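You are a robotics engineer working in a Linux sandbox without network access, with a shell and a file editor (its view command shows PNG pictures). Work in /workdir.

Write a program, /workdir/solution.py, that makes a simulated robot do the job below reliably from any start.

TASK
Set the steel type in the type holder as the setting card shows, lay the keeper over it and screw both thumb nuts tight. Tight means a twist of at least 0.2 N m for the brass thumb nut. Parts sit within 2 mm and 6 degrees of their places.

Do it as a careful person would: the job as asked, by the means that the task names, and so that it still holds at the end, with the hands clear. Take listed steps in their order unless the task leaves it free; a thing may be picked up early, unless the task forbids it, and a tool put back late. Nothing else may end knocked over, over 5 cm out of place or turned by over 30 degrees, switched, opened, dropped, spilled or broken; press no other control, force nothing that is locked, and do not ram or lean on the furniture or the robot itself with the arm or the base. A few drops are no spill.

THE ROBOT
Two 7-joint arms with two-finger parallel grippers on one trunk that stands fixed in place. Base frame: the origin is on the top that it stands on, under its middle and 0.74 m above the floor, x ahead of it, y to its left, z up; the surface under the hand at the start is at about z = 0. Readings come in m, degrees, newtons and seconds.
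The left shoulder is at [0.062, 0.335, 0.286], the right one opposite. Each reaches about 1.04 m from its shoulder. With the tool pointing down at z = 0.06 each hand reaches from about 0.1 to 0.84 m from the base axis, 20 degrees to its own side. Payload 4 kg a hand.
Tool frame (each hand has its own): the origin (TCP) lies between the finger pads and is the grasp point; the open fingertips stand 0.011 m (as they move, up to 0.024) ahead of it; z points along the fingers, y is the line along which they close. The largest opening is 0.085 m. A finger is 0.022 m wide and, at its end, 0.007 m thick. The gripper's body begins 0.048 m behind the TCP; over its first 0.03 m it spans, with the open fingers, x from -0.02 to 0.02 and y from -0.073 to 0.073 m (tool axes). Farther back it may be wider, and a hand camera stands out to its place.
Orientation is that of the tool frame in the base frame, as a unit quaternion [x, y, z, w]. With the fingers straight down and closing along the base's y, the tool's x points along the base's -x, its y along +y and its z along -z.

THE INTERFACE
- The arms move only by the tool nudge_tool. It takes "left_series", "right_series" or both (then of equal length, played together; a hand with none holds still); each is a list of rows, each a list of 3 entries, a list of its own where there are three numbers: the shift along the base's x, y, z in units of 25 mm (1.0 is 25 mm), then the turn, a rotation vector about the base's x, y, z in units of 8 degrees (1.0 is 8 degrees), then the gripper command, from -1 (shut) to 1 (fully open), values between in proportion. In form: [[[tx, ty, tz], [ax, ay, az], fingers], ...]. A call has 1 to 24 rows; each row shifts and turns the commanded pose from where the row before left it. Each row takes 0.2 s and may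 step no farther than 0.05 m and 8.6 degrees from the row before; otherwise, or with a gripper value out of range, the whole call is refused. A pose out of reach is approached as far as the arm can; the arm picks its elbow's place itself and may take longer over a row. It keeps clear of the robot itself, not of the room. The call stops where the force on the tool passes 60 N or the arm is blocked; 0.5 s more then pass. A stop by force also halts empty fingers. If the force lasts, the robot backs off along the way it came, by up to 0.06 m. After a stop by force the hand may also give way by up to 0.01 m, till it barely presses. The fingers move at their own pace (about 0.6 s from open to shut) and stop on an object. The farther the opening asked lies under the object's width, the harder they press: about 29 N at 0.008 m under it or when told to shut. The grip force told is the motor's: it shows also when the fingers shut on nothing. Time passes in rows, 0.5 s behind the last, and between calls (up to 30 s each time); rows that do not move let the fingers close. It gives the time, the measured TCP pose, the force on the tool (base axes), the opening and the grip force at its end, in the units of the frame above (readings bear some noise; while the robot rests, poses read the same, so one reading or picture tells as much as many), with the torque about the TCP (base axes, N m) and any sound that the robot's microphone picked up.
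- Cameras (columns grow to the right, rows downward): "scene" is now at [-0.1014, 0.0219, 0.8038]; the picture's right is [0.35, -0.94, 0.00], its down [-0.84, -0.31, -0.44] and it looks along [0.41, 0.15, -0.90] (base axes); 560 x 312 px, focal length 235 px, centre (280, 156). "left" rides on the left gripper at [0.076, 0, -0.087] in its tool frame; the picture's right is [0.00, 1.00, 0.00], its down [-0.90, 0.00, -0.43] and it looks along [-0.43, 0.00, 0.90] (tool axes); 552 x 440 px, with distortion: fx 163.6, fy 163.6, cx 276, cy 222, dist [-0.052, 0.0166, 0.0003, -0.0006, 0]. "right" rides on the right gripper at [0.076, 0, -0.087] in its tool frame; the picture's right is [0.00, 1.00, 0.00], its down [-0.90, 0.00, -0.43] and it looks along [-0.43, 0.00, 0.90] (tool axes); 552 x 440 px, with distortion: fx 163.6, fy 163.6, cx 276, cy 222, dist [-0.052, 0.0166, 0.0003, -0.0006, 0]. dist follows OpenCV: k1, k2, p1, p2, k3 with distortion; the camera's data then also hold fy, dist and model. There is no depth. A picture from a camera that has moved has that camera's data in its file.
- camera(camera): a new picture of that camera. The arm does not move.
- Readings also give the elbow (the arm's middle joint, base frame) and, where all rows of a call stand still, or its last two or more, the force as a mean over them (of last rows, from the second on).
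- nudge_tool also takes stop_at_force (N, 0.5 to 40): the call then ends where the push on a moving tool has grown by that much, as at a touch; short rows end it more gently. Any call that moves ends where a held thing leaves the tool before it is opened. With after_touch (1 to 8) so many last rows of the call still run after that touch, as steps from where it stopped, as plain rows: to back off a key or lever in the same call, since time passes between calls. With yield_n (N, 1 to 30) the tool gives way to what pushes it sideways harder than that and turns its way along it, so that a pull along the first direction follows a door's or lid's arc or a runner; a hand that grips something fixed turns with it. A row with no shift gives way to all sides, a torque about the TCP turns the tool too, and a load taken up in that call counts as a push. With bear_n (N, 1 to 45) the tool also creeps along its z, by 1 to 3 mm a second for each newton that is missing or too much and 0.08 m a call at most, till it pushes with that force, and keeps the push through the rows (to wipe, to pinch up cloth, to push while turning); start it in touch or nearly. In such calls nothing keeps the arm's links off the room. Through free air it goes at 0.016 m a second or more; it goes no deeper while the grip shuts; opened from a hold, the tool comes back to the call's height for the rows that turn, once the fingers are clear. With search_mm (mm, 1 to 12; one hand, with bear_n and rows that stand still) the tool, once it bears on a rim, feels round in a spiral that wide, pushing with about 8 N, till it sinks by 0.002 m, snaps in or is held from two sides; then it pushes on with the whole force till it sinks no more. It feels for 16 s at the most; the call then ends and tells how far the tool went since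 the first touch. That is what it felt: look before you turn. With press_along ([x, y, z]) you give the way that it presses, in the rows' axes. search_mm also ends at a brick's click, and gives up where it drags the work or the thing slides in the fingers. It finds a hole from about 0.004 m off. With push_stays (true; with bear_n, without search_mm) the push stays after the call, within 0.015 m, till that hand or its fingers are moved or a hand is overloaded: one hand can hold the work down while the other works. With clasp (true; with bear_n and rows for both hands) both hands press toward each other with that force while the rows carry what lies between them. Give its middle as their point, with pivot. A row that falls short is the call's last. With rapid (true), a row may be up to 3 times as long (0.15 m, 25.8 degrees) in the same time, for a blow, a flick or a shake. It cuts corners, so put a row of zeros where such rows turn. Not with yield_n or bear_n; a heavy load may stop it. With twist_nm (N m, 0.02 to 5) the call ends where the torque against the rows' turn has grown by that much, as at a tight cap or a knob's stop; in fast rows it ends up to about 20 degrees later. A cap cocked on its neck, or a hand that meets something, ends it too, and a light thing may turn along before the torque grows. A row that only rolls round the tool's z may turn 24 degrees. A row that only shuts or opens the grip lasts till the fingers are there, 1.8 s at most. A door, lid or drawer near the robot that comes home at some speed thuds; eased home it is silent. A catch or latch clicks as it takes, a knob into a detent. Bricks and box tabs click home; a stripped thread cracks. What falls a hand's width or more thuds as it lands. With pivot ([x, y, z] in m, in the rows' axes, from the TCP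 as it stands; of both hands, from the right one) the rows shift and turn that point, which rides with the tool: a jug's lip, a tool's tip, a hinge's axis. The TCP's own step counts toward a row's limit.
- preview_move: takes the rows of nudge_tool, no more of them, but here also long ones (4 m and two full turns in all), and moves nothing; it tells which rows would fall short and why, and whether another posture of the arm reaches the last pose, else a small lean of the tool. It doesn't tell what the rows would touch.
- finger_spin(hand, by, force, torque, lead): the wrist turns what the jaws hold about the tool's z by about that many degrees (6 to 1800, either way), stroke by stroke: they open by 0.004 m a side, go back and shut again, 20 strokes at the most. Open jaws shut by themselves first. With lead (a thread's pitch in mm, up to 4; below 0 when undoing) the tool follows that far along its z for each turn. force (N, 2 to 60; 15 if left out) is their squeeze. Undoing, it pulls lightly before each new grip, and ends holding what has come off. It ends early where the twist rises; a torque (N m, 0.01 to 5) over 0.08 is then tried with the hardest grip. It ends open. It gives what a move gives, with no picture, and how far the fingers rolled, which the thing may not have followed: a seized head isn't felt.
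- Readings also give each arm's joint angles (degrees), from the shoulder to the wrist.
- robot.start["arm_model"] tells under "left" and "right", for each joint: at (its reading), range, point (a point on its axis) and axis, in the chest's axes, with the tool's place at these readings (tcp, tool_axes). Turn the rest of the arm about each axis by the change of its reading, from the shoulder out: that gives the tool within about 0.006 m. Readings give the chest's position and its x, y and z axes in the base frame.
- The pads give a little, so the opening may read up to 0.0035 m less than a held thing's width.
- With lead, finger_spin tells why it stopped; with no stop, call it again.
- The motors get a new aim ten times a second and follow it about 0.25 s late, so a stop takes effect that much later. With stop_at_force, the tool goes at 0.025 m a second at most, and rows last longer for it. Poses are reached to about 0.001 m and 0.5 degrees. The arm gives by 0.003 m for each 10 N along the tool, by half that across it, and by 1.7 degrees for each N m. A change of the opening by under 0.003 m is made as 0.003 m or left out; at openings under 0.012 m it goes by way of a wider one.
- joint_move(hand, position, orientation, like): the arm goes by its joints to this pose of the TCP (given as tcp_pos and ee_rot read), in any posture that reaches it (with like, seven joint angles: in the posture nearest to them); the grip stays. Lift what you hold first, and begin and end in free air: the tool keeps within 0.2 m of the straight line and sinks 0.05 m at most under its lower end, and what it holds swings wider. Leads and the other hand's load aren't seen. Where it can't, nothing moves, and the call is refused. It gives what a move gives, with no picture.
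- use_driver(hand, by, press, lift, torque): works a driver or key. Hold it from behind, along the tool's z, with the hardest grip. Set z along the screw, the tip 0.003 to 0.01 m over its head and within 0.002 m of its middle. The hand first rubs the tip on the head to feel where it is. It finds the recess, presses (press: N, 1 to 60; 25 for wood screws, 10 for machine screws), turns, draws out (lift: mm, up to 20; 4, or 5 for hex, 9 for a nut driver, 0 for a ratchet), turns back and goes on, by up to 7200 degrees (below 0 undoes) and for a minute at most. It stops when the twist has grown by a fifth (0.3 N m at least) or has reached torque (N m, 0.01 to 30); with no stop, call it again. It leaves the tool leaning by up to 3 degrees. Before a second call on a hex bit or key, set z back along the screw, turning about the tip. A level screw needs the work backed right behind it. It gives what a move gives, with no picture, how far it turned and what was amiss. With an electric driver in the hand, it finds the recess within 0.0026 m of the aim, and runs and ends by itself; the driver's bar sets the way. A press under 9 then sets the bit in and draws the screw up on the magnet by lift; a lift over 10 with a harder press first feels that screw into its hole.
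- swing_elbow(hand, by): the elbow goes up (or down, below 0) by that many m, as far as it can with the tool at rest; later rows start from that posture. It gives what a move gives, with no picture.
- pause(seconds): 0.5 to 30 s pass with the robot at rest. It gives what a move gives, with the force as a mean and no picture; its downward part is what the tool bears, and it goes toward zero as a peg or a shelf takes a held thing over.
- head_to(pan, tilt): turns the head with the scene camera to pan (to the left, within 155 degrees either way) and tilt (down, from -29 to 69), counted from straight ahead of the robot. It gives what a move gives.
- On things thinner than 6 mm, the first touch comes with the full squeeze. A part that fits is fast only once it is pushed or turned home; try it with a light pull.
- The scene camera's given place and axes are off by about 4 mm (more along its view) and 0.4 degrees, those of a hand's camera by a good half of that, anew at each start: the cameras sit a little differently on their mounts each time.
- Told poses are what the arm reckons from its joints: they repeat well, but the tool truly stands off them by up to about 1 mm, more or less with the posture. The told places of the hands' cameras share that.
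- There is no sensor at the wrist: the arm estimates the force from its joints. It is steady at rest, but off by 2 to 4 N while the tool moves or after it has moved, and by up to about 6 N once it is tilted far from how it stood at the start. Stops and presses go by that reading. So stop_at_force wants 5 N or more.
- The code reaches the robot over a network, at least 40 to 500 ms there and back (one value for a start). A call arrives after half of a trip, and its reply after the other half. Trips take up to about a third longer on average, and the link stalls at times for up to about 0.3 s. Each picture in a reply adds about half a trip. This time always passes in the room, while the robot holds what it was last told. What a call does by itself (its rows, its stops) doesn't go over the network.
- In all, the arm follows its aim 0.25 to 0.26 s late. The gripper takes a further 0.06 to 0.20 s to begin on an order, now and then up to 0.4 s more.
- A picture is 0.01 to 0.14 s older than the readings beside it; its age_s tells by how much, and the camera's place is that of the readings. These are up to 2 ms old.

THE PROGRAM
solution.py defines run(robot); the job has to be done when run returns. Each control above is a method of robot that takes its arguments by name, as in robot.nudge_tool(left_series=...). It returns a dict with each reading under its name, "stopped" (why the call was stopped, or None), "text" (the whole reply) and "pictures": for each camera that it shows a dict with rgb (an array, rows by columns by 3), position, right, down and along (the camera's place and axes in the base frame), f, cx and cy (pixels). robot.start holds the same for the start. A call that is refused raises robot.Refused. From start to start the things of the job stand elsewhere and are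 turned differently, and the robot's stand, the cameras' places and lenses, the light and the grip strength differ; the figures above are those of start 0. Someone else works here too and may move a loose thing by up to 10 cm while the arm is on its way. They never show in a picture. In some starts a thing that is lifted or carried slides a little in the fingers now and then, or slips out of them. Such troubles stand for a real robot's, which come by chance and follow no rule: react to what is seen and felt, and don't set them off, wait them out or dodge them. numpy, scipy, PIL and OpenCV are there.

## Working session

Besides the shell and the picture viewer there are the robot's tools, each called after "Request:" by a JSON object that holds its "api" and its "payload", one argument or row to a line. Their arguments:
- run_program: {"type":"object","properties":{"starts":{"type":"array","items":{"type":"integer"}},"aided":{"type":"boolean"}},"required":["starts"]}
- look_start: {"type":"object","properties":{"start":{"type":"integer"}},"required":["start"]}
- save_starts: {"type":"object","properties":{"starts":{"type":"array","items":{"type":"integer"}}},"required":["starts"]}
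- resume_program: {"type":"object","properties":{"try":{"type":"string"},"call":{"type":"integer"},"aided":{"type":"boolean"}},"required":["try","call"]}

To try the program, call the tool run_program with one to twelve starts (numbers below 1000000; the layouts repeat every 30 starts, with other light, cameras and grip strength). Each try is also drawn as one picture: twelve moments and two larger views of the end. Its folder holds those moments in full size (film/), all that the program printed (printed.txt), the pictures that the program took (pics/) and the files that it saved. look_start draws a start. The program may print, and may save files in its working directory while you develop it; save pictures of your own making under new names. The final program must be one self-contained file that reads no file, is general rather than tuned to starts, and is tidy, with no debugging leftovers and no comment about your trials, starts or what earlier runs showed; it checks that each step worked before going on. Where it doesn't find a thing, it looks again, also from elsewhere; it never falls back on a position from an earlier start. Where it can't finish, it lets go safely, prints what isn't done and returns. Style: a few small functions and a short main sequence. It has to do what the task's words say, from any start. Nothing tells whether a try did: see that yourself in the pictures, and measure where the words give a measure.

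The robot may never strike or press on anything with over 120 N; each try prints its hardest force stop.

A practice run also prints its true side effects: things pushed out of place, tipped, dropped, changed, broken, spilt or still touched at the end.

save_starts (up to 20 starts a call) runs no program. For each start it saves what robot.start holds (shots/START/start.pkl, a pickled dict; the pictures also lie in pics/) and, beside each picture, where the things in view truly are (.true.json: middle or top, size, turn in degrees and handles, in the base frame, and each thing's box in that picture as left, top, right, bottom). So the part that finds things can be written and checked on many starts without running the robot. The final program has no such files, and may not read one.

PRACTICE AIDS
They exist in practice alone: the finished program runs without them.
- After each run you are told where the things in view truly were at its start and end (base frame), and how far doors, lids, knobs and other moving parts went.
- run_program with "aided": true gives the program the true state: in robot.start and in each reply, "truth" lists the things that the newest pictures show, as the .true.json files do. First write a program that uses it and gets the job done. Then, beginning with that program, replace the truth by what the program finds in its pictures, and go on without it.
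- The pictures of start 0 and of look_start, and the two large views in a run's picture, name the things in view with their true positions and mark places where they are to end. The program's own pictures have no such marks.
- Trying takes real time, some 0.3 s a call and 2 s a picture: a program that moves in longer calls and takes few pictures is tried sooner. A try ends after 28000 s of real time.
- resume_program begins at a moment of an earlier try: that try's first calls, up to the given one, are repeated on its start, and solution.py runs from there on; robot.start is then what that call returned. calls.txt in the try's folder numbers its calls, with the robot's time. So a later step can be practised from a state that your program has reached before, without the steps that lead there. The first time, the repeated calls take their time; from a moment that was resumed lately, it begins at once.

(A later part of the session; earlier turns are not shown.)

```bash
cd /workdir; cat src/motion.py
```

```text
from collections import namedtuple

import cv2
import numpy as np
from scipy.ndimage import gaussian_filter, gaussian_filter1d, map_coordinates
from scipy.optimize import least_squares, linear_sum_assignment
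from scipy.spatial import cKDTree
from scipy.spatial.transform import Rotation


class Trouble(Exception):
    """A step did not work, but may if it is tried again."""


class DeadEnd(Exception):
    """The job cannot be finished."""


# ---------------------------------------------------------------- geometry
# Lengths are metres and angles degrees. A frame is a 4 x 4 matrix. A hand pose is
# (x, y, z, yaw, lean); a positive lean tips the fingers toward the hand camera's side.

UP, FLAT = np.array([0.0, 0.0, 1.0]), np.array([1.0, 1.0, 0.0])
inv, norm = np.linalg.inv, np.linalg.norm


def wrap(angle):
    return (angle + 180.0) % 360.0 - 180.0


def unit(v):
    return v / norm(v, axis=-1, keepdims=True)


def ramp(value, low, high):
    return np.clip((value - low) / (high - low), 0, 1)


def spin(yaw):
    return Rotation.from_euler("z", yaw, degrees=True).as_matrix()


def frame(place, axes=np.eye(3)):
    result = np.eye(4)
    result[:3, :3], result[:3, 3] = axes, place
    return result


def flat_frame(x, y, z=0.0, yaw=0.0):
    return frame([x, y, z], spin(yaw))


def moved(start, by):
    """The frame shifted and, with six numbers, turned (rotation vector) in its own axes."""
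    turn = Rotation.from_rotvec(by[3:6] if len(by) > 3 else [0, 0, 0], degrees=True)
    return start @ frame(by[:3], turn.as_matrix())


def place_points(where, points):
    return np.asarray(points, float) @ where[:3, :3].T + where[:3, 3]


def heading(where):
    return np.degrees(np.arctan2(where[1, 0], where[0, 0]))


def lattice(width, depth, cell):
    """Points on a plane, as rows from back to front and columns from left to right."""
    u = (np.arange(round(width / cell)) - (round(width / cell) - 1) / 2) * cell
    v = (np.arange(round(depth / cell)) - (round(depth / cell) - 1) / 2) * -cell
    return np.stack(np.broadcast_arrays(u[None], v[:, None], 0.0), -1)


def voxels(size, cell):
    """Points that fill a box round the origin, indexed by x, y and z."""
    counts = np.round(np.divide(size, cell))
    return np.stack(np.meshgrid(*[(np.arange(n) - (n - 1) / 2) * cell for n in counts], indexing="ij"), -1)


def tool_axes(pose):
    angles = np.asarray(pose, float)[..., 3:5] + [0.0, 180.0]
    return Rotation.from_euler("ZY", angles, degrees=True).as_matrix()


def tool_frame(pose):
    return frame(pose[:3], tool_axes(pose))


def hand_pose(tool):
    yaw, lean = np.arctan2(-tool[0, 1], tool[1, 1]), np.arctan2(tool[2, 0], -tool[2, 2])
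    return np.r_[tool[:3, 3], np.degrees([yaw, lean])]


def shifted(pose, by):
    return pose + np.r_[by, 0.0, 0.0]


def raised(pose, by):
    return shifted(pose, by * UP)


# ---------------------------------------------------------------- arms

WRIST = 0.3095                    # from the TCP back to the wrist joint
UPPER_ARM, FOREARM = 0.4208, 0.3143
REACH = (0.250, 0.722)            # usable distances from shoulder to wrist
FULL_OPENING = 0.085
TRAVEL_HEIGHT, CLUTTER_HEIGHT = 0.11, 0.041
BACK_OF_BENCH = 0.61
COLUMNS = np.array([[0.06, 0.33, 0.054], [0.06, -0.33, 0.054], [-0.015, 0.0, 0.042]])   # x, y, radius
BODY_BALLS = np.array(            # x, y, z and radius in the tool frame, the wrist last
    [[0, .038, -.05, .024], [0, -.038, -.05, .024], [.072, 0, -.1, .03]]
    + [[0, 0, -back, .045] for back in (.1, .15, .2, .25, WRIST)])
FINGER_BALL = np.array([[0, 0, 0, .022]])
KEEPER_BALLS = np.array([[x, 0, .016, .022] for x in (-.105, -.05, 0, .05, .105)])
CAMERA_PLACE = np.array([0.076, 0.0, -0.087])
CAMERA_AXES = np.array([[0, -0.9, -0.43], [1, 0, 0], [0, -0.43, 0.9]])


def tip_ahead(opening):
    """How far the fingertips stand ahead of the TCP."""
    return 0.024 - 0.013 * ((opening + 0.012) / 0.097) ** 2


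class Arm:
    def __init__(self, robot, side):
        self.robot, self.side = robot, side
        self.sign = 1 if side == "left" else -1
        self.shoulder = np.array([0.06, 0.33 * self.sign, 0.2857])
        self.reply = robot.start
        self.aim = self.tool
        self.opening = FULL_OPENING
        self.part = self.held = None      # the thing in the fingers, and its frame in the tool frame
        self.boards, self.clutter = cKDTree(np.zeros((0, 3))), cKDTree(np.zeros((0, 2)))
        self.lens = Lens()

    def read(self, name):
        return np.array(self.reply[f"{self.side}_{name}"], float)

    @property
    def tool(self):
        """The measured tool frame."""
        return frame(self.read("tcp_pos"), Rotation.from_quat(self.read("ee_rot")).as_matrix())

    @property
    def width(self):
        return float(self.read("width"))

    @property
    def roll(self):
        """The wrist's last joint, counted the way of the yaw."""
        return -self.sign * self.read("joint angles")[6]

    @property
    def off_aim(self):
        miss = inv(self.aim) @ self.tool
        return norm(miss[:3, 3]) > 0.006 or Rotation.from_matrix(miss[:3, :3]).magnitude() > np.radians(6)

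    @property
    def pose(self):
        """The commanded hand pose."""
        return hand_pose(self.aim)

    @property
    def load_height(self):
        """The height of the held part's underside."""
        return Thing(self.part.shape, self.tool @ self.held).lowest

    # -- reach

    def to_polar(self, pose):
        """Bearing and distance of the wrist, height, the camera's turn from outward, lean."""
        out = pose[:2] - WRIST * tool_axes(pose)[:2, 2] - self.shoulder[:2]
        bearing = np.degrees(np.arctan2(out[1], out[0]))
        return np.array([bearing, np.hypot(*out), pose[2], wrap(pose[3] + 180 - bearing), pose[4]])

    def from_polar(self, polar):
        bearing, radius, z, turn, lean = np.moveaxis(np.asarray(polar, float), -1, 0)
        pose = np.stack([radius * np.cos(np.radians(bearing)), radius * np.sin(np.radians(bearing)),
                         z, turn + bearing - 180, lean], -1)
        pose[..., :2] += self.shoulder[:2] + WRIST * tool_axes(pose)[..., :2, 2]
        return pose

    def posture(self, poses):
        """Slope of the upper arm, bend and roll of the wrist, with the elbow up."""
        axes = tool_axes(poses)
        span = poses[:, :3] - WRIST * axes[:, :, 2] - self.shoulder
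        length = norm(span, axis=1, keepdims=True)
        along = (UPPER_ARM ** 2 - FOREARM ** 2 + length ** 2) / (2 * length)
        rise = unit(UP - unit(span) * unit(span)[:, 2:])
        elbow = unit(span) * along + rise * np.sqrt(np.maximum(UPPER_ARM ** 2 - along ** 2, 0))
        fore = np.einsum("ni,nij->nj", unit(span - elbow), axes)
        return np.degrees([np.arctan2(elbow[:, 2], np.sum(elbow[:, :2] * unit(span[:, :2]), axis=1)),
                           np.arccos(np.clip(fore[:, 2], -1, 1)), np.arctan2(fore[:, 1], fore[:, 0])])

    def room(self, poses):
        """For each pose, the room to each of the arm's limits and obstacles; a degree counts as 1 mm."""
        poses = np.atleast_2d(poses)
        shape = np.r_[KEEPER_BALLS if self.part and self.part.shape is KEEPER else FINGER_BALL, BODY_BALLS]
        balls, radius = poses[:, None, :3] + np.einsum("nij,bj->nbi", tool_axes(poses), shape[:, :3]), shape[:, 3]
        span = balls[:, -1] - self.shoulder
        slope, bend, roll = self.posture(poses)
        forearm = self.shoulder[:2] + np.linspace(0.3, 1, 8)[:, None, None] * span[:, :2]
        columns = norm(balls[:, :, None, :2] - COLUMNS[:, :2], axis=-1) - COLUMNS[:, 2]
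        boards = self.boards.query(balls, distance_upper_bound=0.15)[0]
        body, girth = balls[:, -len(BODY_BALLS):], BODY_BALLS[:, 3]
        clutter = np.hypot(self.clutter.query(body[..., :2], distance_upper_bound=0.08)[0],
                           np.maximum(body[..., 2] - CLUTTER_HEIGHT, 0))
        return np.c_[norm(span, axis=1) - REACH[0], REACH[1] - norm(span, axis=1),
                     np.c_[81 - slope, bend - 6, 112 - bend, 158 - abs(roll)] / 1000,
                     np.min(np.minimum(clutter, body[..., 2] - 0.008) - girth, axis=1),
                     np.min(columns.min(2) - radius, axis=1), np.min(boards - radius, axis=1) - 0.012,
                     norm(forearm - COLUMNS[2, :2], axis=-1).min(0) - 0.085,
                     BACK_OF_BENCH - np.max(balls[..., 0] + radius, axis=1)]

    def margin(self, poses):
        """The least room over the last but one axis of an array of poses."""
        poses = np.asarray(poses, float)
        return self.room(poses.reshape(-1, 5)).reshape(poses.shape[:-2] + (-1,)).min(-1)

    def route(self, start, goal, detour=0):
        """Poses from start to goal that swing round the shoulder and keep clear, or None.

        Ever wider ways are tried, from the given one on.
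        """
        a, b = self.to_polar(start), self.to_polar(goal)
        if abs(a[3]) > 120 and np.array_equal(start, self.pose):
            a[3] += 360 * np.round((self.roll - a[3]) / 360)
        floor = np.minimum(0.0, self.room([start, goal]).min(0) - 0.002)
        floor[5] = -1.0 if abs(a[3]) > 150 else floor[5]
        chance = np.random.default_rng(0)
        for attempt in range(detour, 400):
            stops = [a, b]
            if attempt:
                shift = chance.normal(size=5) * [12, 0.05, 0.08, 25, 8] * min(2.0, attempt / 40)
                shift[2] = abs(shift[2])
                stops[1:1] = a + (b - a) * np.sort(chance.random((2, 5 if attempt % 2 else 1)), axis=0) + shift
            poses = self.from_polar(np.vstack([
                np.linspace(p, q, 2 + int(np.max(abs(q - p) / [4, .03, .03, 7, 5])))[1:]
                for p, q in zip(stops, stops[1:])]))
            if np.all(self.room(poses) >= floor):
                return poses
        return None

    def viewpoints(self, points, toward=UP, nearest=0.15, like=None, offsets=np.zeros((1, 3)), share=1.0):
        """Poses that show a share of these points from a direction: the handiest or the most alike first.

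        The camera stands on that line of sight through the points' middle, or at one of the offsets from it.
        """
        yaw, lean, distance, offset = (grid.ravel() for grid in np.meshgrid(
            np.arange(-180, 180, 15), np.arange(-45, 46, 7.5), nearest + np.arange(0, 0.25, 0.02), range(len(offsets))))
        poses = np.c_[np.zeros((len(yaw), 3)), yaw + (0 if like is None else like[3]), lean]
        axes = tool_axes(poses)
        eyes = np.mean(points, axis=0) + distance[:, None] * toward + offsets[offset]
        poses[:, :3] = eyes - axes @ CAMERA_PLACE
        camera = self.robot.start["pictures"][self.side]
        pixels = to_pixels(camera, *np.moveaxis((points - eyes[:, None]) @ axes @ CAMERA_AXES, -1, 0))
        central = norm(pixels - [camera["cx"], camera["cy"]], axis=-1) < 205
        shown = np.mean(in_picture(camera, pixels, 0.0) & central, axis=1)
        cost = 600 * distance + 200 * norm(offsets[offset], axis=1) + 90 * (1 - shown) + (
            0.4 * abs(lean) + 0.15 * abs(self.posture(poses)[2]) if like is None
            else 2.5 * abs(yaw) + 1.5 * abs(lean - like[4]))
        lowest = TRAVEL_HEIGHT if self.part else 0.085
        order = np.argsort(cost)
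        poses = poses[order[((shown >= share) & (poses[:, 2] > lowest))[order]]]
        return poses[self.room(poses).min(1) > 0.004] if len(poses) else poses

    # -- moves

    def rows(self, poses, step, turn=8.0):
        rows, last = [], self.aim
        grip = float(np.clip(2 * self.opening / FULL_OPENING - 1, -1, 1))
        for tool in map(tool_frame, np.atleast_2d(poses)):
            shift = tool[:3, 3] - last[:3, 3]
            twist = Rotation.from_matrix(tool[:3, :3] @ last[:3, :3].T).as_rotvec(degrees=True)
            n = 1 + int(max(norm(shift) / step, norm(twist) / turn) - 1e-6)
            rows += [[(shift / n / 0.025).tolist(), (twist / n / 8).tolist(), grip]] * n
            last = tool
        return rows

    def in_reach(self, poses):
        """Ask the robot whether it can follow these poses from where it is."""
        poses = poses[np.unique(np.linspace(0, len(poses) - 1, 24).round().astype(int))]
        try:
            reply = self.robot.preview_move(**{f"{self.side}_series": self.rows(poses, 10.0, 360.0)})
        except self.robot.Refused:
            return True
        return "fall short" not in reply["text"]

    def play(self, rows, **options):
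        """Run rows; returns False if the robot stopped early."""
        for first in range(0, len(rows), 24):
            batch = rows[first:first + 24]
            self.reply = self.robot.nudge_tool(**{f"{self.side}_series": batch}, **options)
            for shift, twist, _ in batch:
                turn = Rotation.from_rotvec(np.multiply(twist, 8), degrees=True).as_matrix()
                self.aim = frame(self.aim[:3, 3] + np.multiply(shift, 0.025), turn @ self.aim[:3, :3])
            stopped = self.reply["stopped"]
            if self.off_aim and not stopped:      # the arm may just be late
                self.reply = self.robot.pause(seconds=1.5)
            if stopped or self.off_aim:
                if options:
                    self.aim[2, 3] = self.tool[2, 3]
                else:
                    self.aim = self.tool
                if stopped and "left the tool" in stopped:
                    raise Trouble("a part slipped out of the fingers")
                return False
        return True

    def go(self, poses, step=0.045):
        """Follow poses; where the arm falls short in free air, it goes on from the nearest of them."""
        poses = np.atleast_2d(poses)
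        for _ in range(3):
            if self.play(self.rows(poses, step)):
                return
            if self.reply["stopped"] or norm(self.read("ft_force")) > 12:
                break
            poses = poses[np.argmin(norm(wrap(poses - self.pose) * [1, 1, 1, 0.005, 0.005], axis=1)):]
        raise Trouble(f"the {self.side} arm does not get through")

    def try_travel(self, goal):
        """Go to a pose if the robot finds a whole way there open; returns whether it did."""
        self.rise_to(min(TRAVEL_HEIGHT, goal[2]))
        for detour in (0, 40, 80):
            way = self.route(self.pose, goal, detour)
            if way is not None and self.in_reach(way):
                self.go(way)
                return True
        return False

    def travel(self, goal):
        if not self.try_travel(goal):
            way = self.route(self.pose, goal)
            if way is None:
                raise Trouble(f"no clear way for the {self.side} hand")
            self.go(way)

    def rise_to(self, z, step=0.02):
        if self.pose[2] < z - 0.001:
            self.go(raised(self.pose, z - self.pose[2]), step)

    def steer(self, point, goal, heights):
        """Lower a point that rides with the tool over a goal, correcting by the measured pose."""
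        for step, height in enumerate(heights + heights[-1:] * 3):
            miss = goal - place_points(self.tool, point)
            if step >= len(heights) and norm(miss[:2]) < 0.0005:
                break
            self.go(shifted(self.pose, miss * ([0.5, 0.5, 1] if step else [0.8, 0.8, 1]) + height * UP), 0.008)

    def feel_down(self, z, force=7.0):
        """Gently lower the held part till its underside is at a height, or it meets something."""
        for _ in range(3):
            before = self.load_height
            arrived = self.play(self.rows(raised(self.pose, z - before), 0.002), stop_at_force=force)
            if arrived or self.load_height < z + 0.001 or before - self.load_height < 0.001:
                break

    def feel_round(self):
        """Bear down lightly and feel in a spiral till the held part sinks."""
        self.play([[[0, 0, 0], [0, 0, 0], -1]] * 2, bear_n=8, search_mm=4, press_along=[0, 0, -1])
        self.aim = self.tool

    def set_opening(self, opening):
        self.opening = opening
        self.play(self.rows(self.pose, 1.0))
        return self.width

    def park(self):
        self.travel(self.from_polar([75.0 * self.sign, 0.42, 0.31, 0.0, 0.0]))
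        if abs(self.read("joint angles")[2]) > 25:
            self.reply = self.robot.swing_elbow(hand=self.side, by=0.3)

    def look(self):
        self.reply = self.robot.pause(seconds=0.5)
        picture = self.robot.camera(camera=self.side)["pictures"][self.side]
        return View(picture, self.lens, self.tool, self.width)
```

```bash
cd /workdir; cat src/camera.py src/things.py
```

```text
# ---------------------------------------------------------------- cameras

MOUNT_SPREAD = [0.002] * 3 + [0.2] * 3 + [0.005]


class Lens:
    """What has been learnt about one hand camera."""

    def __init__(self):
        self.mount = np.zeros(7)      # error of its told place, axes and focal length
        self.calibrated = False
        self.mat = None               # the colour in which it shows the mat


class View:
    """One picture of a hand camera, with the channels in which things stand out."""

    def __init__(self, picture, lens, tool, opening):
        self.data, self.lens, self.tool, self.opening = picture, lens, tool, opening
        self.told = frame(picture["position"], np.array([picture[k] for k in ("right", "down", "along")]).T)
        rgb = picture["rgb"].astype(np.float32)
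        if lens.mat is None:
            pixels = rgb[:220].reshape(-1, 3) + 4
            greenness = pixels[:, 1] / pixels[:, 0]
            green = pixels[greenness > np.percentile(greenness, 60)]
            lens.mat = np.median(green / green[:, 1:2], axis=0)
        red, green, blue = np.moveaxis(rgb / lens.mat, -1, 0)
        self.light, self.dark, self.warm, self.yellow = rgb.mean(-1), -rgb.mean(-1), red - green, green - blue
        red, green, blue = (np.log(cv2.GaussianBlur(colour, (0, 0), 0.7) + 6) for colour in (red, green, blue))
        self.mat = 1 - ramp(np.hypot(red - green, blue - green), 0.1, 0.17)
        self.golden = ramp(green - blue, 0.07, 0.17) * ramp(red - green, 0.1, 0.2)
        self.green, self.blue = green, 2 * (blue - green)
        self.brass = self.golden * ramp(green - blue - 0.8 * (red - green), 0.0, 0.12)
        self.pale = (1 - self.mat) * (1 - self.golden) * ramp(self.light / np.median(self.light[:220]), 0.6, 0.9)
        shade = self.light / np.median(self.light[:220][self.mat[:220] >= np.median(self.mat[:220])])
        steel = np.maximum(0.7 * ramp(shade, 0.6, 0.4), (1 - self.golden) * (1 - self.mat) * ramp(shade, 1.1, 0.85))
        self.steel = cv2.morphologyEx(steel, cv2.MORPH_CLOSE, np.ones((5, 5)))

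    @property
    def origin(self):
        return moved(self.told, self.lens.mount)[:3, 3]

    def project(self, points, mount=None):
        mount = self.lens.mount if mount is None else mount
        x, y, z = np.moveaxis(place_points(inv(moved(self.told, mount)), points), -1, 0)
        return to_pixels(self.data, x, y, z / (1 + mount[6]))

    def shows(self, pixels):
        return in_picture(self.data, pixels, self.opening)

    def sample(self, channel, pixels):
        return cv2.remap(getattr(self, channel), pixels.astype(np.float32), None, cv2.INTER_CUBIC,
                         borderMode=cv2.BORDER_REPLICATE)

    def rectify(self, channel, plane, width, depth, cell):
        """The picture as it lies on the xy plane of a frame, and where that plane is seen."""
        pixels = self.project(place_points(plane, lattice(width, depth, cell)))
        return self.sample(channel, pixels), self.shows(pixels)


def to_pixels(camera, x, y, z):
    z = np.maximum(z, 0.3 * np.hypot(x, y) + 1e-6)
    x, y = x / z, y / z
    k1, k2, p1, p2, k3 = camera["dist"]
    r = x * x + y * y
    scale = 1 + r * (k1 + r * (k2 + r * k3))
    return np.stack([camera["cx"] + camera["f"] * (x * scale + 2 * p1 * x * y + p2 * (r + 2 * x * x)),
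                     camera["cy"] + camera["fy"] * (y * scale + p1 * (r + 2 * y * y) + 2 * p2 * x * y)], -1)


def in_picture(camera, pixels, opening):
    """Whether pixels lie in the picture and are not hidden by the gripper."""
    height, width = camera["rgb"].shape[:2]
    column, row = pixels[..., 0], pixels[..., 1]
    across, ahead = abs(column - camera["cx"]) / camera["f"], (row - camera["cy"]) / camera["f"]
    gap = opening / 0.246
    free = (ahead < 0.075 + 0.55 * np.maximum(across - gap - 0.09, 0)) | ((across < gap - 0.04) & (ahead < 0.55))
    return free & (column > 4) & (column < width - 5) & (row > 4) & (row < height - 5)


def match(view, pattern, plane, cell, reach, weights=None):
    """Slide a pattern over the xy plane of a frame; returns the best likeness and the frame there."""
    extra = round(reach / cell)
    rows, columns = np.array(pattern.shape) + 2 * extra
    picture = view.rectify("light", plane, columns * cell, rows * cell, cell)[0]
    scores = cv2.matchTemplate(picture, pattern.astype(np.float32), cv2.TM_CCOEFF_NORMED, mask=weights)
    scores[~(abs(scores) < 1.01)] = 0
    row, column = np.unravel_index(scores.argmax(), scores.shape)
    return float(scores.max()), moved(plane, [(column - extra) * cell, (extra - row) * cell, 0])


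# An outline is an array of rows: a point on an edge, and the direction out of the thing there.

def rectangle(width, depth, z, corner=0.003):
    rows = []
    for size, half, way in ((width, depth / 2, [0, 1, 0]), (depth, width / 2, [1, 0, 0])):
        steps = np.linspace(-size / 2 + corner, size / 2 - corner, int(90 * np.sqrt(size)))
        for out in (np.array(way), -np.array(way)):
            rows += [np.r_[out * half + np.cross(UP, out) * s + z * UP, out] for s in steps]
    return np.array(rows)


def circle(radius, z, count=28):
    out = np.array([spin(angle)[:, 0] for angle in np.arange(count) * 360 / count])
    return np.c_[out * radius + z * UP, out]


def find_edges(view, channel, outline, where, reach):
    """Which of the outline's points show, with their edges' pixels, normals and strengths."""
    points, out = place_points(where, outline[:, :3]), outline[:, 3:] @ where[:3, :3].T
    pixels = view.project(points)
    side_shows = np.sum(unit(view.origin - points) * out, axis=1) * outline[:, 2] > 0.0008
    keep = view.shows(pixels) & ~side_shows
    if not keep.any():
        return keep, np.zeros((0, 2)), np.zeros((0, 2)), np.zeros(0)
    points, out, pixels = points[keep], out[keep], pixels[keep]
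    run = unit(view.project(points + 0.001 * np.cross(where[:3, 2], out)) - pixels)
    normal = run[:, ::-1] * [1, -1]
    normal *= np.sign(np.sum(normal * (view.project(points + 0.001 * out) - pixels), axis=1))[:, None]
    steps = np.arange(-reach - 3, reach + 3.1, 0.25)
    line = pixels[:, None] + steps[:, None] * normal[:, None]
    profile = sum(view.sample(channel, line + side * run[:, None]) for side in (-1, 0, 1)) / 3
    fall = -gaussian_filter1d(profile, 3.5, axis=1, order=1)[:, 11:-11]
    best = fall[:, 1:-1].argmax(1) + 1
    before, peak, after = (fall[np.arange(len(fall)), best + k] for k in (-1, 0, 1))
    crest = (peak > before) & (peak >= after) & (peak > 0.35)
    offset = steps[best + 11] + 0.125 * (after - before) / np.maximum(2 * peak - before - after, 1e-6)
    strength = np.where(crest, np.minimum(peak / (0.6 * np.percentile(peak, 70) + 1e-6), 1), 0) ** 2
    return keep, pixels + np.clip(offset, -reach, reach)[:, None] * normal, normal, strength


def align(views, channel, outline, where, spread, reach=5.0, held=False, calibrate=False):
    """Move a frame till its outline lies on the pictures' edges; returns it and the share that fits.

    spread tells how far the frame may be off in its own six freedoms. A held frame is given in
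    the tool frame. With calibrate, the camera's mounting error is found as well.
    """
    spread = np.r_[spread, MOUNT_SPREAD if calibrate else []]
    free = np.flatnonzero(spread)
    change = np.r_[np.zeros(6), views[0].lens.mount if calibrate else []]
    starts = [view.tool @ where if held else where for view in views]

    def misses(trial):
        mount = trial[6:] if calibrate else None
        return np.concatenate([
            np.sum((view.project(place_points(moved(start, trial), outline[keep, :3]), mount) - pixels) * normal, 1)
            for view, start, (keep, pixels, normal, _) in zip(views, starts, found)])

    for width in (reach, reach / 2, 2.0, 1.5):
        found = [find_edges(view, channel, outline, moved(start, change), width) for view, start in zip(views, starts)]
        strength = np.concatenate([edges[3] for edges in found])
        if np.count_nonzero(strength) < 6:
            return where, 0.0
        miss = misses(change)
        slopes = np.array([misses(change + 0.01 * spread * np.eye(len(spread))[i]) - miss for i in free]).T * 100
        step = np.zeros(len(free))
        for scale in (width, width / 2, width / 4, width / 4):
            weight = strength / (1 + ((miss + slopes @ step) / scale) ** 2) ** 2
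            step = -np.linalg.solve(slopes.T * weight @ slopes + np.eye(len(free)),
                                    slopes.T @ (weight * miss) + change[free] / spread[free])
        change[free] += step * spread[free]
        if calibrate:
            views[0].lens.mount = change[6:].copy()
    return moved(where, change), float(np.mean((abs(misses(change)) < 0.8) & (strength > 0.1)))


# ---------------------------------------------------------------- things on the bench
# A thing's frame lies under its middle; x runs along it, y to its back, z up.

class Shape:
    """What a kind of thing looks like: its size, its top edge and the channels that show it."""

    def __init__(self, name, size, outline, colour="golden", edge="yellow", yaws=range(-180, 0, 3), least=0.55):
        self.name, self.size, self.outline = name, np.array(size), outline
        self.colour, self.edge, self.yaws, self.least = colour, edge, yaws, least
        self.inside = outline[:, :2] - 0.005 * outline[:, 3:5]
        self.outside = outline[:, :2] + 0.009 * outline[:, 3:5]


class Thing:
    def __init__(self, shape, where, glyph=None):
        self.shape, self.where, self.glyph = shape, where, glyph

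    @property
    def place(self):
        return self.where[:3, 3]

    @property
    def middle(self):
        return place_points(self.where, self.shape.size * UP / 2)

    @property
    def upright(self):
        return self.where[2, 2] > 0.99

    @property
    def lowest(self):
        return place_points(self.where, np.r_[self.shape.outline[:, :3], self.shape.outline[:, :3] * FLAT])[:, 2].min()

    def corners(self, border=0.0):
        width, depth, height = self.shape.size + [2 * border, 2 * border, 0]
        return place_points(self.where, [[x * width / 2, y * depth / 2, height] for x in (-1, 1) for y in (-1, 1)])

    def distance(self, points):
        """How far points are from the thing's bounding box."""
        half = self.shape.size / 2
        return np.max(abs(place_points(inv(self.where), points) - half * UP) - half, axis=-1)

    def bears(self, other):
        """Whether another thing's middle is over this one."""
        return self.distance(np.r_[other.middle[:2], self.middle[2]]) < 0


def turned(thing, direction, onto):
    """A thing's frame, turned about its middle so that one direction falls on another."""
    return frame(thing.middle, Rotation.align_vectors([onto], [direction])[0].as_matrix()) @ frame(-thing.middle) @ thing.where


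def holder_outline():
    """The holder's top edge but for the middle of its ends, which the studs' bosses may hide."""
    sides = rectangle(0.245, 0.056, 0.0228)
    ends = [[x * 0.1225, y * v, 0.0228, x, 0, 0] for x in (-1, 1) for y in (-1, 1) for v in np.linspace(.017, .025, 6)]
    return np.r_[sides[sides[:, 4] != 0], ends]


def keeper_outline():
    """The keeper's top edge, in which the ends count as much as the long sides."""
    edge = rectangle(0.24, 0.034, 0.005, corner=0.006)
    return np.repeat(edge, np.where(edge[:, 3], 3, 1), axis=0)


HOLDER = Shape("holder", (0.245, 0.056, 0.0228), holder_outline(), "pale", "warm")
BLOCK = Shape("type block", (0.135, 0.1, 0.015), rectangle(0.135, 0.1, 0.015), edge="warm", least=0.36)
KEEPER = Shape("keeper", (0.24, 0.034, 0.005), keeper_outline())
NUT = Shape("nut", (0.027, 0.027, 0.016), circle(0.0135, 0.016), yaws=[0])
TYPE = Shape("type", (0.012, 0.017, 0.038), rectangle(0.012, 0.017, 0.038))
BOARD = Shape("board", (0.42, 0.3, 0.0), rectangle(0.42, 0.3, 0.0), "pale", yaws=range(-130, -49, 2), least=0.88)
BOARD.inside = np.array([[u, 0.01] for u in np.linspace(-0.2, 0.2, 40)])       # a board is found by its foot
BOARD.outside = np.r_[BOARD.inside - [0, 0.02], [[-0.222, 0.002], [0.222, 0.002]] * 4]
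BOARD_FACE = moved(np.eye(4), [0, 0, 0, 60, 0, 0])
POST, REST_PLATE, REST_BAR = (Shape(name, size, rectangle(*size)) for name, size in (
    ("stud", (0.02, 0.02, 0.053)), ("keeper rest", (0.2, 0.044, 0.006)), ("keeper rest", (0.012, 0.044, 0.0178))))

SLOTS = [[u, 0.03, 0.006] for u in (-.032, 0, .032)] + [[u, -0.03, 0.006] for u in (-.048, -.016, .016, .048)]
POCKETS = [[(i - 4.5) * 0.016, 0, 0.008] for i in range(10)]
STUDS = [[-0.105, 0, 0.053], [0.105, 0, 0.053]]
KEEPER_ON_REST, KEEPER_SEATED = 0.0178, 0.0365


def footprint(views, shape, centre, size, cell):
    """Maps of where the shape's colour stands and where the mat shows: 1 yes, -1 no, 0 unseen.

    The steeper a picture looks down on a place, the more it counts there.
    """
    planes = [frame(centre + z * UP) for z in (0, shape.size[2])]
    own = mat = count = 0
    for view in views:
        (low, seen), (high, seen_too) = (view.rectify(shape.colour, plane, *size, cell) for plane in planes)
        seen = (seen & seen_too) * unit(view.origin - centre - lattice(*size, cell))[..., 2] ** 6
        own += seen * (2 * np.minimum(low, high) - 1)
        mat += seen * (2 * np.maximum(*(view.rectify("mat", plane, *size, cell)[0] for plane in planes)) - 1)
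        count += seen
    return own / (count + 1e-6), mat / (count + 1e-6)


def search(views, shape, centre, size, count=1, cell=0.004):
    """The frames at which a shape stands out from the mat in an area, the clearest first."""
    own, mat = footprint(views, shape, centre, size, cell)
    half = int(norm(shape.outside, axis=1).max() / cell) + 1

    def share(values, points, yaw):
        columns, rows = np.round(points @ spin(yaw)[:2, :2].T / cell).astype(int).T
        kernel = np.zeros((2 * half + 1, 2 * half + 1), np.float32)
        np.add.at(kernel, (half - rows, half + columns), 1 / len(points))
        return ramp(cv2.filter2D(values.astype(np.float32), -1, kernel, borderType=cv2.BORDER_CONSTANT), -0.2, 1)

    scores = np.sqrt([share(own, shape.inside, yaw) * share(mat, shape.outside, yaw) for yaw in shape.yaws])
    places, best, found = lattice(*size, cell) + centre, cv2.GaussianBlur(scores.max(0), (3, 3), 0.6), []
    for _ in range(count):
        at = np.unravel_index(best.argmax(), best.shape)
        yaw = shape.yaws[gaussian_filter1d(scores[:, at[0], at[1]], 0.6).argmax()]
        if best[at] > shape.least:
            found.append(flat_frame(*places[at], yaw))
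        best[norm(places - places[at], axis=-1) < 1.3 * half * cell] = -1
    return found
```

```bash
cd /workdir; cat src/glyphs.py src/bench.py
```

```text
# ---------------------------------------------------------------- the card and the glyphs

CELL_PITCH, CELL_SIZE, ROW_HEIGHT = 0.039, (0.035, 0.0565), 0.129      # the card's drawing of the row
CELLS = [np.array([(i - 4.5) * CELL_PITCH, 0, 0]) for i in range(len(POCKETS))]
CELL_EDGES = np.vstack([rectangle(*CELL_SIZE, 0)[::3] + np.r_[cell, 0, 0, 0] for cell in CELLS])
CARD_TO_TYPE = np.array([0.302, 0.259, 1])
GLYPH_SIZE, GLYPH_CELL = (0.0098, 0.0122), 0.0002
TYPE_TOP = TYPE.size * UP


def find_row(view, board):
    """The card's drawing of the row on a board: its likeness and its frame."""
    u, v, _ = abs(np.moveaxis(lattice(0.41, 0.07, 0.002), -1, 0))
    in_cell = (u < 5 * CELL_PITCH) & (abs(u % CELL_PITCH - CELL_PITCH / 2) < CELL_SIZE[0] / 2) & (v < CELL_SIZE[1] / 2)
    pattern = np.pad(np.where(in_cell, 0.25, 0.6), 8, constant_values=0.9)
    return match(view, pattern, moved(board @ BOARD_FACE, [0, ROW_HEIGHT, 0]), 0.002, 0.03)


def read_glyphs(view, board):
    """The card's glyphs, drawn as they look on the type; None if they cannot be made out."""
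    rough = find_row(view, board)[1]
    row, fit = max((align([view], "dark", CELL_EDGES, moved(rough, [along, 0, 0]), [.005, .005, .005, 2, 2, 1], 3.0)
                    for along in np.linspace(-0.025, 0.025, 11)), key=lambda found: found[1])
    spots = lattice(*GLYPH_SIZE, GLYPH_CELL) / CARD_TO_TYPE
    pixels = np.array([view.project(place_points(row, spots + cell)) for cell in CELLS])
    if fit > 0.8 and view.shows(pixels).all():
        return [cv2.GaussianBlur(view.sample("light", cell), (0, 0), 2.0) for cell in pixels]
    return None


def find_glyph(view, glyph, where, reach):
    """Look for a glyph on the head of a type near a frame; returns the likeness and the type's frame.

    The glyph is blurred as this view blurs it, and the head's rim, into which the ground bleeds, counts less.
    """
    top = moved(where, TYPE_TOP)
    pixels = view.project(place_points(top, lattice(41 * GLYPH_CELL, 41 * GLYPH_CELL, GLYPH_CELL)))
    sharp, soft = (np.exp(-0.5 * np.sum((pixels - pixels[20, 20]) ** 2, axis=-1) / blur ** 2) for blur in (0.7, 1.3))
    pattern = cv2.filter2D(glyph, -1, sharp / sharp.sum(), borderType=cv2.BORDER_REPLICATE)
    head = cv2.filter2D(np.pad(np.ones_like(glyph), [(1, 1), (5, 5)]), -1, soft / soft.sum(), borderType=cv2.BORDER_CONSTANT)
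    likeness, top = match(view, pattern, top, GLYPH_CELL, reach, ramp(head[1:-1, 5:-5], 0.5, 1) ** 2)
    return likeness, moved(top, -TYPE_TOP)


def find_foot(view, where):
    """Look for the lower edge of the side that a type turns to the camera.

    Returns the likeness, the middle of that edge in the type's frame, and where it seems to be.
    """
    toward = place_points(inv(where), view.origin)[:2]
    axis = int(abs(toward[1]) > abs(toward[0]))
    out = np.eye(3)[axis] * np.sign(toward[axis])
    u, v, _ = np.moveaxis(lattice(TYPE.size[1 - axis] + 0.007, 0.014, GLYPH_CELL), -1, 0)
    pattern = cv2.GaussianBlur(1.0 - ((abs(u) < TYPE.size[1 - axis] / 2) & (v > 0)), (0, 0), 3.0)
    side = frame(out * TYPE.size / 2, np.c_[np.cross(UP, out), UP, out])
    likeness, found = match(view, pattern, where @ side, GLYPH_CELL, 0.009)
    return likeness, side[:3, 3], found[:3, 3]


def see_held_type(views, glyph, held):
    """How a type sits in the fingers, as a frame in the tool frame; None if that cannot be seen."""
    marks = []
    for view in views:
        likeness, where = find_glyph(view, glyph, view.tool @ held, 0.008)
        if likeness > 0.6:
            marks.append((view, TYPE_TOP, view.project(place_points(where, TYPE_TOP))))
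        likeness, point, seen = find_foot(view, view.tool @ held)
        if likeness > 0.8:
            marks.append((view, point, view.project(seen)))
    if len(marks) < 2:
        return None
    pinch = frame([0, 0, 0.016])
    spread = np.array([0.0004, 0.001, 0.0004, 2.0, 2.0, 0.003])       # in the tool frame; last, the slide

    def changed(change):
        return moved(moved(pinch, np.r_[change[:5], 0]) @ inv(pinch) @ held, change[5] * UP)

    def misses(trial):
        trial_held = changed(trial * spread)
        return np.concatenate([trial] + [(view.project(place_points(view.tool @ trial_held, point)) - pixel) / 0.35
                                         for view, point, pixel in marks])

    return changed(least_squares(misses, np.zeros(6), loss="soft_l1", f_scale=2.0).x * spread)


# ---------------------------------------------------------------- finding things

MIDDLE, AREA = np.array([0.33, 0.0, 0.0]), (0.66, 1.36)      # the part of the bench within the arms' reach
FLAT_SPREAD = [0.005, 0.005, 0, 0, 0, 3]


def varied(poses, apart=40):
    """Those of the poses whose yaw differs well from that of all earlier ones."""
    chosen = []
    while len(poses):
        chosen.append(poses[0])
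        poses = poses[abs(wrap(poses[:, 3] - poses[0, 3])) > apart]
    return chosen


class Bench:
    """The two arms, of which one works at a time, and what is known of the things before them."""

    def __init__(self, robot):
        self.robot = robot
        self.arms = [Arm(robot, side) for side in ("left", "right")]
        self.busy = self.card = self.holder = self.keeper = self.clutter = self.in_work = None
        self.blocks, self.rest, self.nuts, self.line, self.spare = [], [], [], [], []
        self.to_screw = None      # pairs of a nut and its stud
        self.chance = np.random.default_rng(0)

    @property
    def things(self):
        return [self.holder, self.keeper] + self.blocks + self.nuts + self.line + self.spare

    def others(self, part):
        """All that stands on the bench apart from one part."""
        posts = [Thing(POST, moved(self.holder.where, stud * FLAT)) for stud in STUDS]
        return [thing for thing in self.things if thing is not part] + self.rest + posts

    def take_up(self, part):
        """Begin work on a part: the arms have to keep clear of all else."""
        self.in_work = part
        tops = [place_points(other.where, voxels(other.shape.size, 0.005).reshape(-1, 3)) for other in self.others(part)]
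        for arm in self.arms:
            arm.clutter = cKDTree(np.vstack([self.clutter] + tops)[:, :2])

    def use(self, arm):
        if self.busy not in (None, arm):
            self.busy.park()
        self.busy = arm
        if self.holder is not None and not arm.lens.calibrated:
            calibrate(self, arm)

    def views(self, points, toward=UP, nearest=0.15, count=3):
        """Pictures of these points, taken one by one from different places, the best first."""
        around = Rotation.align_vectors([toward], [UP])[0].apply(np.r_[circle(0.06, 0, 6), circle(0.12, 0, 6)][:, :3])
        for offsets in (np.zeros((1, 3)), around):
            options = [(pose[2] + 0.03 * (arm is not self.busy) + 0.02 * rank, arm, pose) for arm in self.arms
                       for rank, pose in enumerate(varied(arm.viewpoints(points, toward, nearest, offsets=offsets)))]
            for _, arm, pose in sorted(options, key=lambda option: option[0])[:4]:
                self.use(arm)
                if arm.try_travel(pose):
                    yield arm.look()
                    count -= 1
                    if not count:
                        return

    def shift(self, thing, where):
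        """Note a thing's new frame; what stands in or on it has gone along."""
        change = where @ inv(thing.where)
        for other in self.things:
            if thing.shape in (HOLDER, BLOCK) and other is not thing and thing.bears(other):
                other.where = change @ other.where
        thing.where = where


def survey(bench):
    """Look over the bench from above the boards till everything is found."""
    for arm in bench.arms:
        arm.rise_to(0.31, 0.04)
    for arm in bench.arms:
        arm.park()
    views = []
    for bearing, turn, lean in ((-30, -140, 12), (5, -140, 12), (-52, -128, 5), (-15, -100, 20)):
        for arm in bench.arms:
            bench.use(arm)
            if arm.try_travel(arm.from_polar([bearing * arm.sign, 0.42, 0.31, turn * arm.sign, lean])):
                views.append(arm.look())
        if views and take_stock(bench, views):
            return
    raise Trouble("the card, the holder, the keeper, two type blocks and two nuts were not all found")


def take_stock(bench, views):
    def best(shape, count, z=0.0, area=AREA):
        return [Thing(shape, where) for where in search(views, shape, MIDDLE + z * UP, area, count)]

    boards = best(BOARD, 2, area=(0.75, 1.8))
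    holder, keeper, blocks = best(HOLDER, 1), best(KEEPER, 1, KEEPER_ON_REST), best(BLOCK, 2)
    nuts = [nut for nut in best(NUT, 6) if not any(other.bears(nut) for other in blocks + keeper)]
    likeness = [max(find_row(view, board.where)[0] for view in views) for board in boards]
    if not (holder and keeper and len(blocks) == 2 and len(nuts) >= 2 and max(likeness, default=0) > 0.15):
        return False
    (bench.holder,), (bench.keeper,), bench.blocks, bench.nuts = holder, keeper, blocks, nuts[:2]
    bench.card = boards[int(np.argmax(likeness))].where
    mat = cv2.medianBlur(footprint(views, NUT, MIDDLE, AREA, 0.005)[1].astype(np.float32), 3)
    bench.clutter = lattice(*AREA, 0.005)[mat < 0.2] + MIDDLE
    under = moved(bench.keeper.where, -KEEPER_ON_REST * UP)
    bench.rest = [Thing(REST_PLATE, under)] + [Thing(REST_BAR, moved(under, [x, 0, 0])) for x in (-0.07, 0.07)]
    face = lattice(*BOARD.size[:2], 0.01).reshape(-1, 3) + [0, BOARD.size[1] / 2, 0]
    for arm in bench.arms:
        arm.boards = cKDTree(np.vstack([place_points(board.where @ BOARD_FACE, face) for board in boards]))
    return True


def find_again(bench, thing, views, reach=0.13):
    """Search pictures for a thing near where it was; returns whether it was found."""
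    shape = thing.shape
    rivals = [other for other in bench.things if other is not thing and other.shape.colour == shape.colour
              and other.shape is not TYPE]
    side = 2 * reach + shape.size[0] + 0.03
    for where in search(views, shape, thing.place, (side, side), 3, 0.003):
        if not any(other.bears(Thing(shape, where)) for other in rivals):
            if abs(wrap(heading(where) - heading(thing.where))) > 90:
                where = moved(where, [0, 0, 0, 0, 0, 180])
            where, fit = align(views, shape.edge, shape.outline, where, FLAT_SPREAD)
            if fit > 0.6:
                bench.shift(thing, where)
                return True
    return False


def locate(bench, thing):
    """Look at a thing from above, and farther round if it is not there; returns the picture."""
    for border, reach in ((0.01, 0.05), (0.1, 0.13)):
        for view in bench.views(thing.corners(border), count=2):
            if find_again(bench, thing, [view], reach):
                return view
    raise Trouble(f"the {thing.shape.name} is not to be found")


def calibrate(bench, arm):
    """Learn how a hand's camera is mounted by seeing the holder from several sides."""
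    for nearest in (0.15, 0.22):
        offsets = lattice(0.25, 0.15, 0.05).reshape(-1, 3) @ bench.holder.where[:3, :3].T
        poses = varied(arm.viewpoints(bench.holder.corners(0.012), nearest=nearest, offsets=offsets))[:6]
        views = [arm.look() for pose in sorted(poses, key=lambda pose: arm.to_polar(pose)[3]) if arm.try_travel(pose)]
        if not views:
            return
        where, fit = bench.holder.where, 0.0
        for reach in (8.0, 3.0):
            where, fit = align(views, "warm", HOLDER.outline, where, [.01, .01, 0, 0, 0, 3], reach, calibrate=True)
        if fit > 0.7:
            bench.shift(bench.holder, where)
            arm.lens.calibrated = True
            return
        arm.lens.mount = np.zeros(7)
        find_again(bench, bench.holder, views[-1:])
    raise Trouble(f"the {arm.side} camera does not show the holder clearly")


def read_card(bench):
    """The glyphs for the pockets, from left to right."""
    row = moved(bench.card @ BOARD_FACE, [0, ROW_HEIGHT, 0])
    corners = place_points(row, [[u, v, 0] for u in np.linspace(-0.21, 0.21, 7) for v in (-0.04, 0.04)])
    for view in bench.views(corners, place_points(row, unit(np.array([0, 0.4, 1]))) - row[:3, 3], 0.2, count=5):
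        glyphs = read_glyphs(view, bench.card)
        if glyphs:
            return glyphs
    raise Trouble("the setting card cannot be read")


def read_block(view, block, glyphs):
    """For each slot of a block, the likeness and frame of its type, taken for each of the glyphs."""
    both_ways = [[[find_glyph(view, glyph, moved(where, slot), 0.0025) for glyph in glyphs] for slot in SLOTS]
                 for where in (block.where, moved(block.where, [0, 0, 0, 0, 0, 180]))]
    return max(both_ways, key=lambda slots: sum(max(found[0] for found in slot) for slot in slots))


def choose_type(bench):
    """Find the piece of type for each glyph on the card; the spare pieces are noted as things, too."""
    glyphs = read_card(bench)
    for attempt in range(3):
        slots = []
        for block in bench.blocks:
            for view in bench.views(block.corners(0.012) + 0.025 * UP, nearest=0.125 + 0.01 * attempt):
                if find_again(bench, block, [view]):
                    slots += read_block(view, block, glyphs)
                    break
            else:
                locate(bench, block)
        likeness = np.array([[found[0] for found in slot] for slot in slots]).reshape(-1, len(glyphs))
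        wanted, chosen = linear_sum_assignment(-likeness.T)
        if len(slots) == 2 * len(SLOTS) and likeness[chosen, wanted].min() > 0.72:
            bench.line = [Thing(TYPE, slots[slot][i][1], glyphs[i]) for i, slot in zip(wanted, chosen)]
            bench.spare = [Thing(TYPE, max(slot, key=lambda found: found[0])[1])
                           for i, slot in enumerate(slots) if i not in chosen]
            return
    raise Trouble("the type that the card asks for is not all to be found")
```

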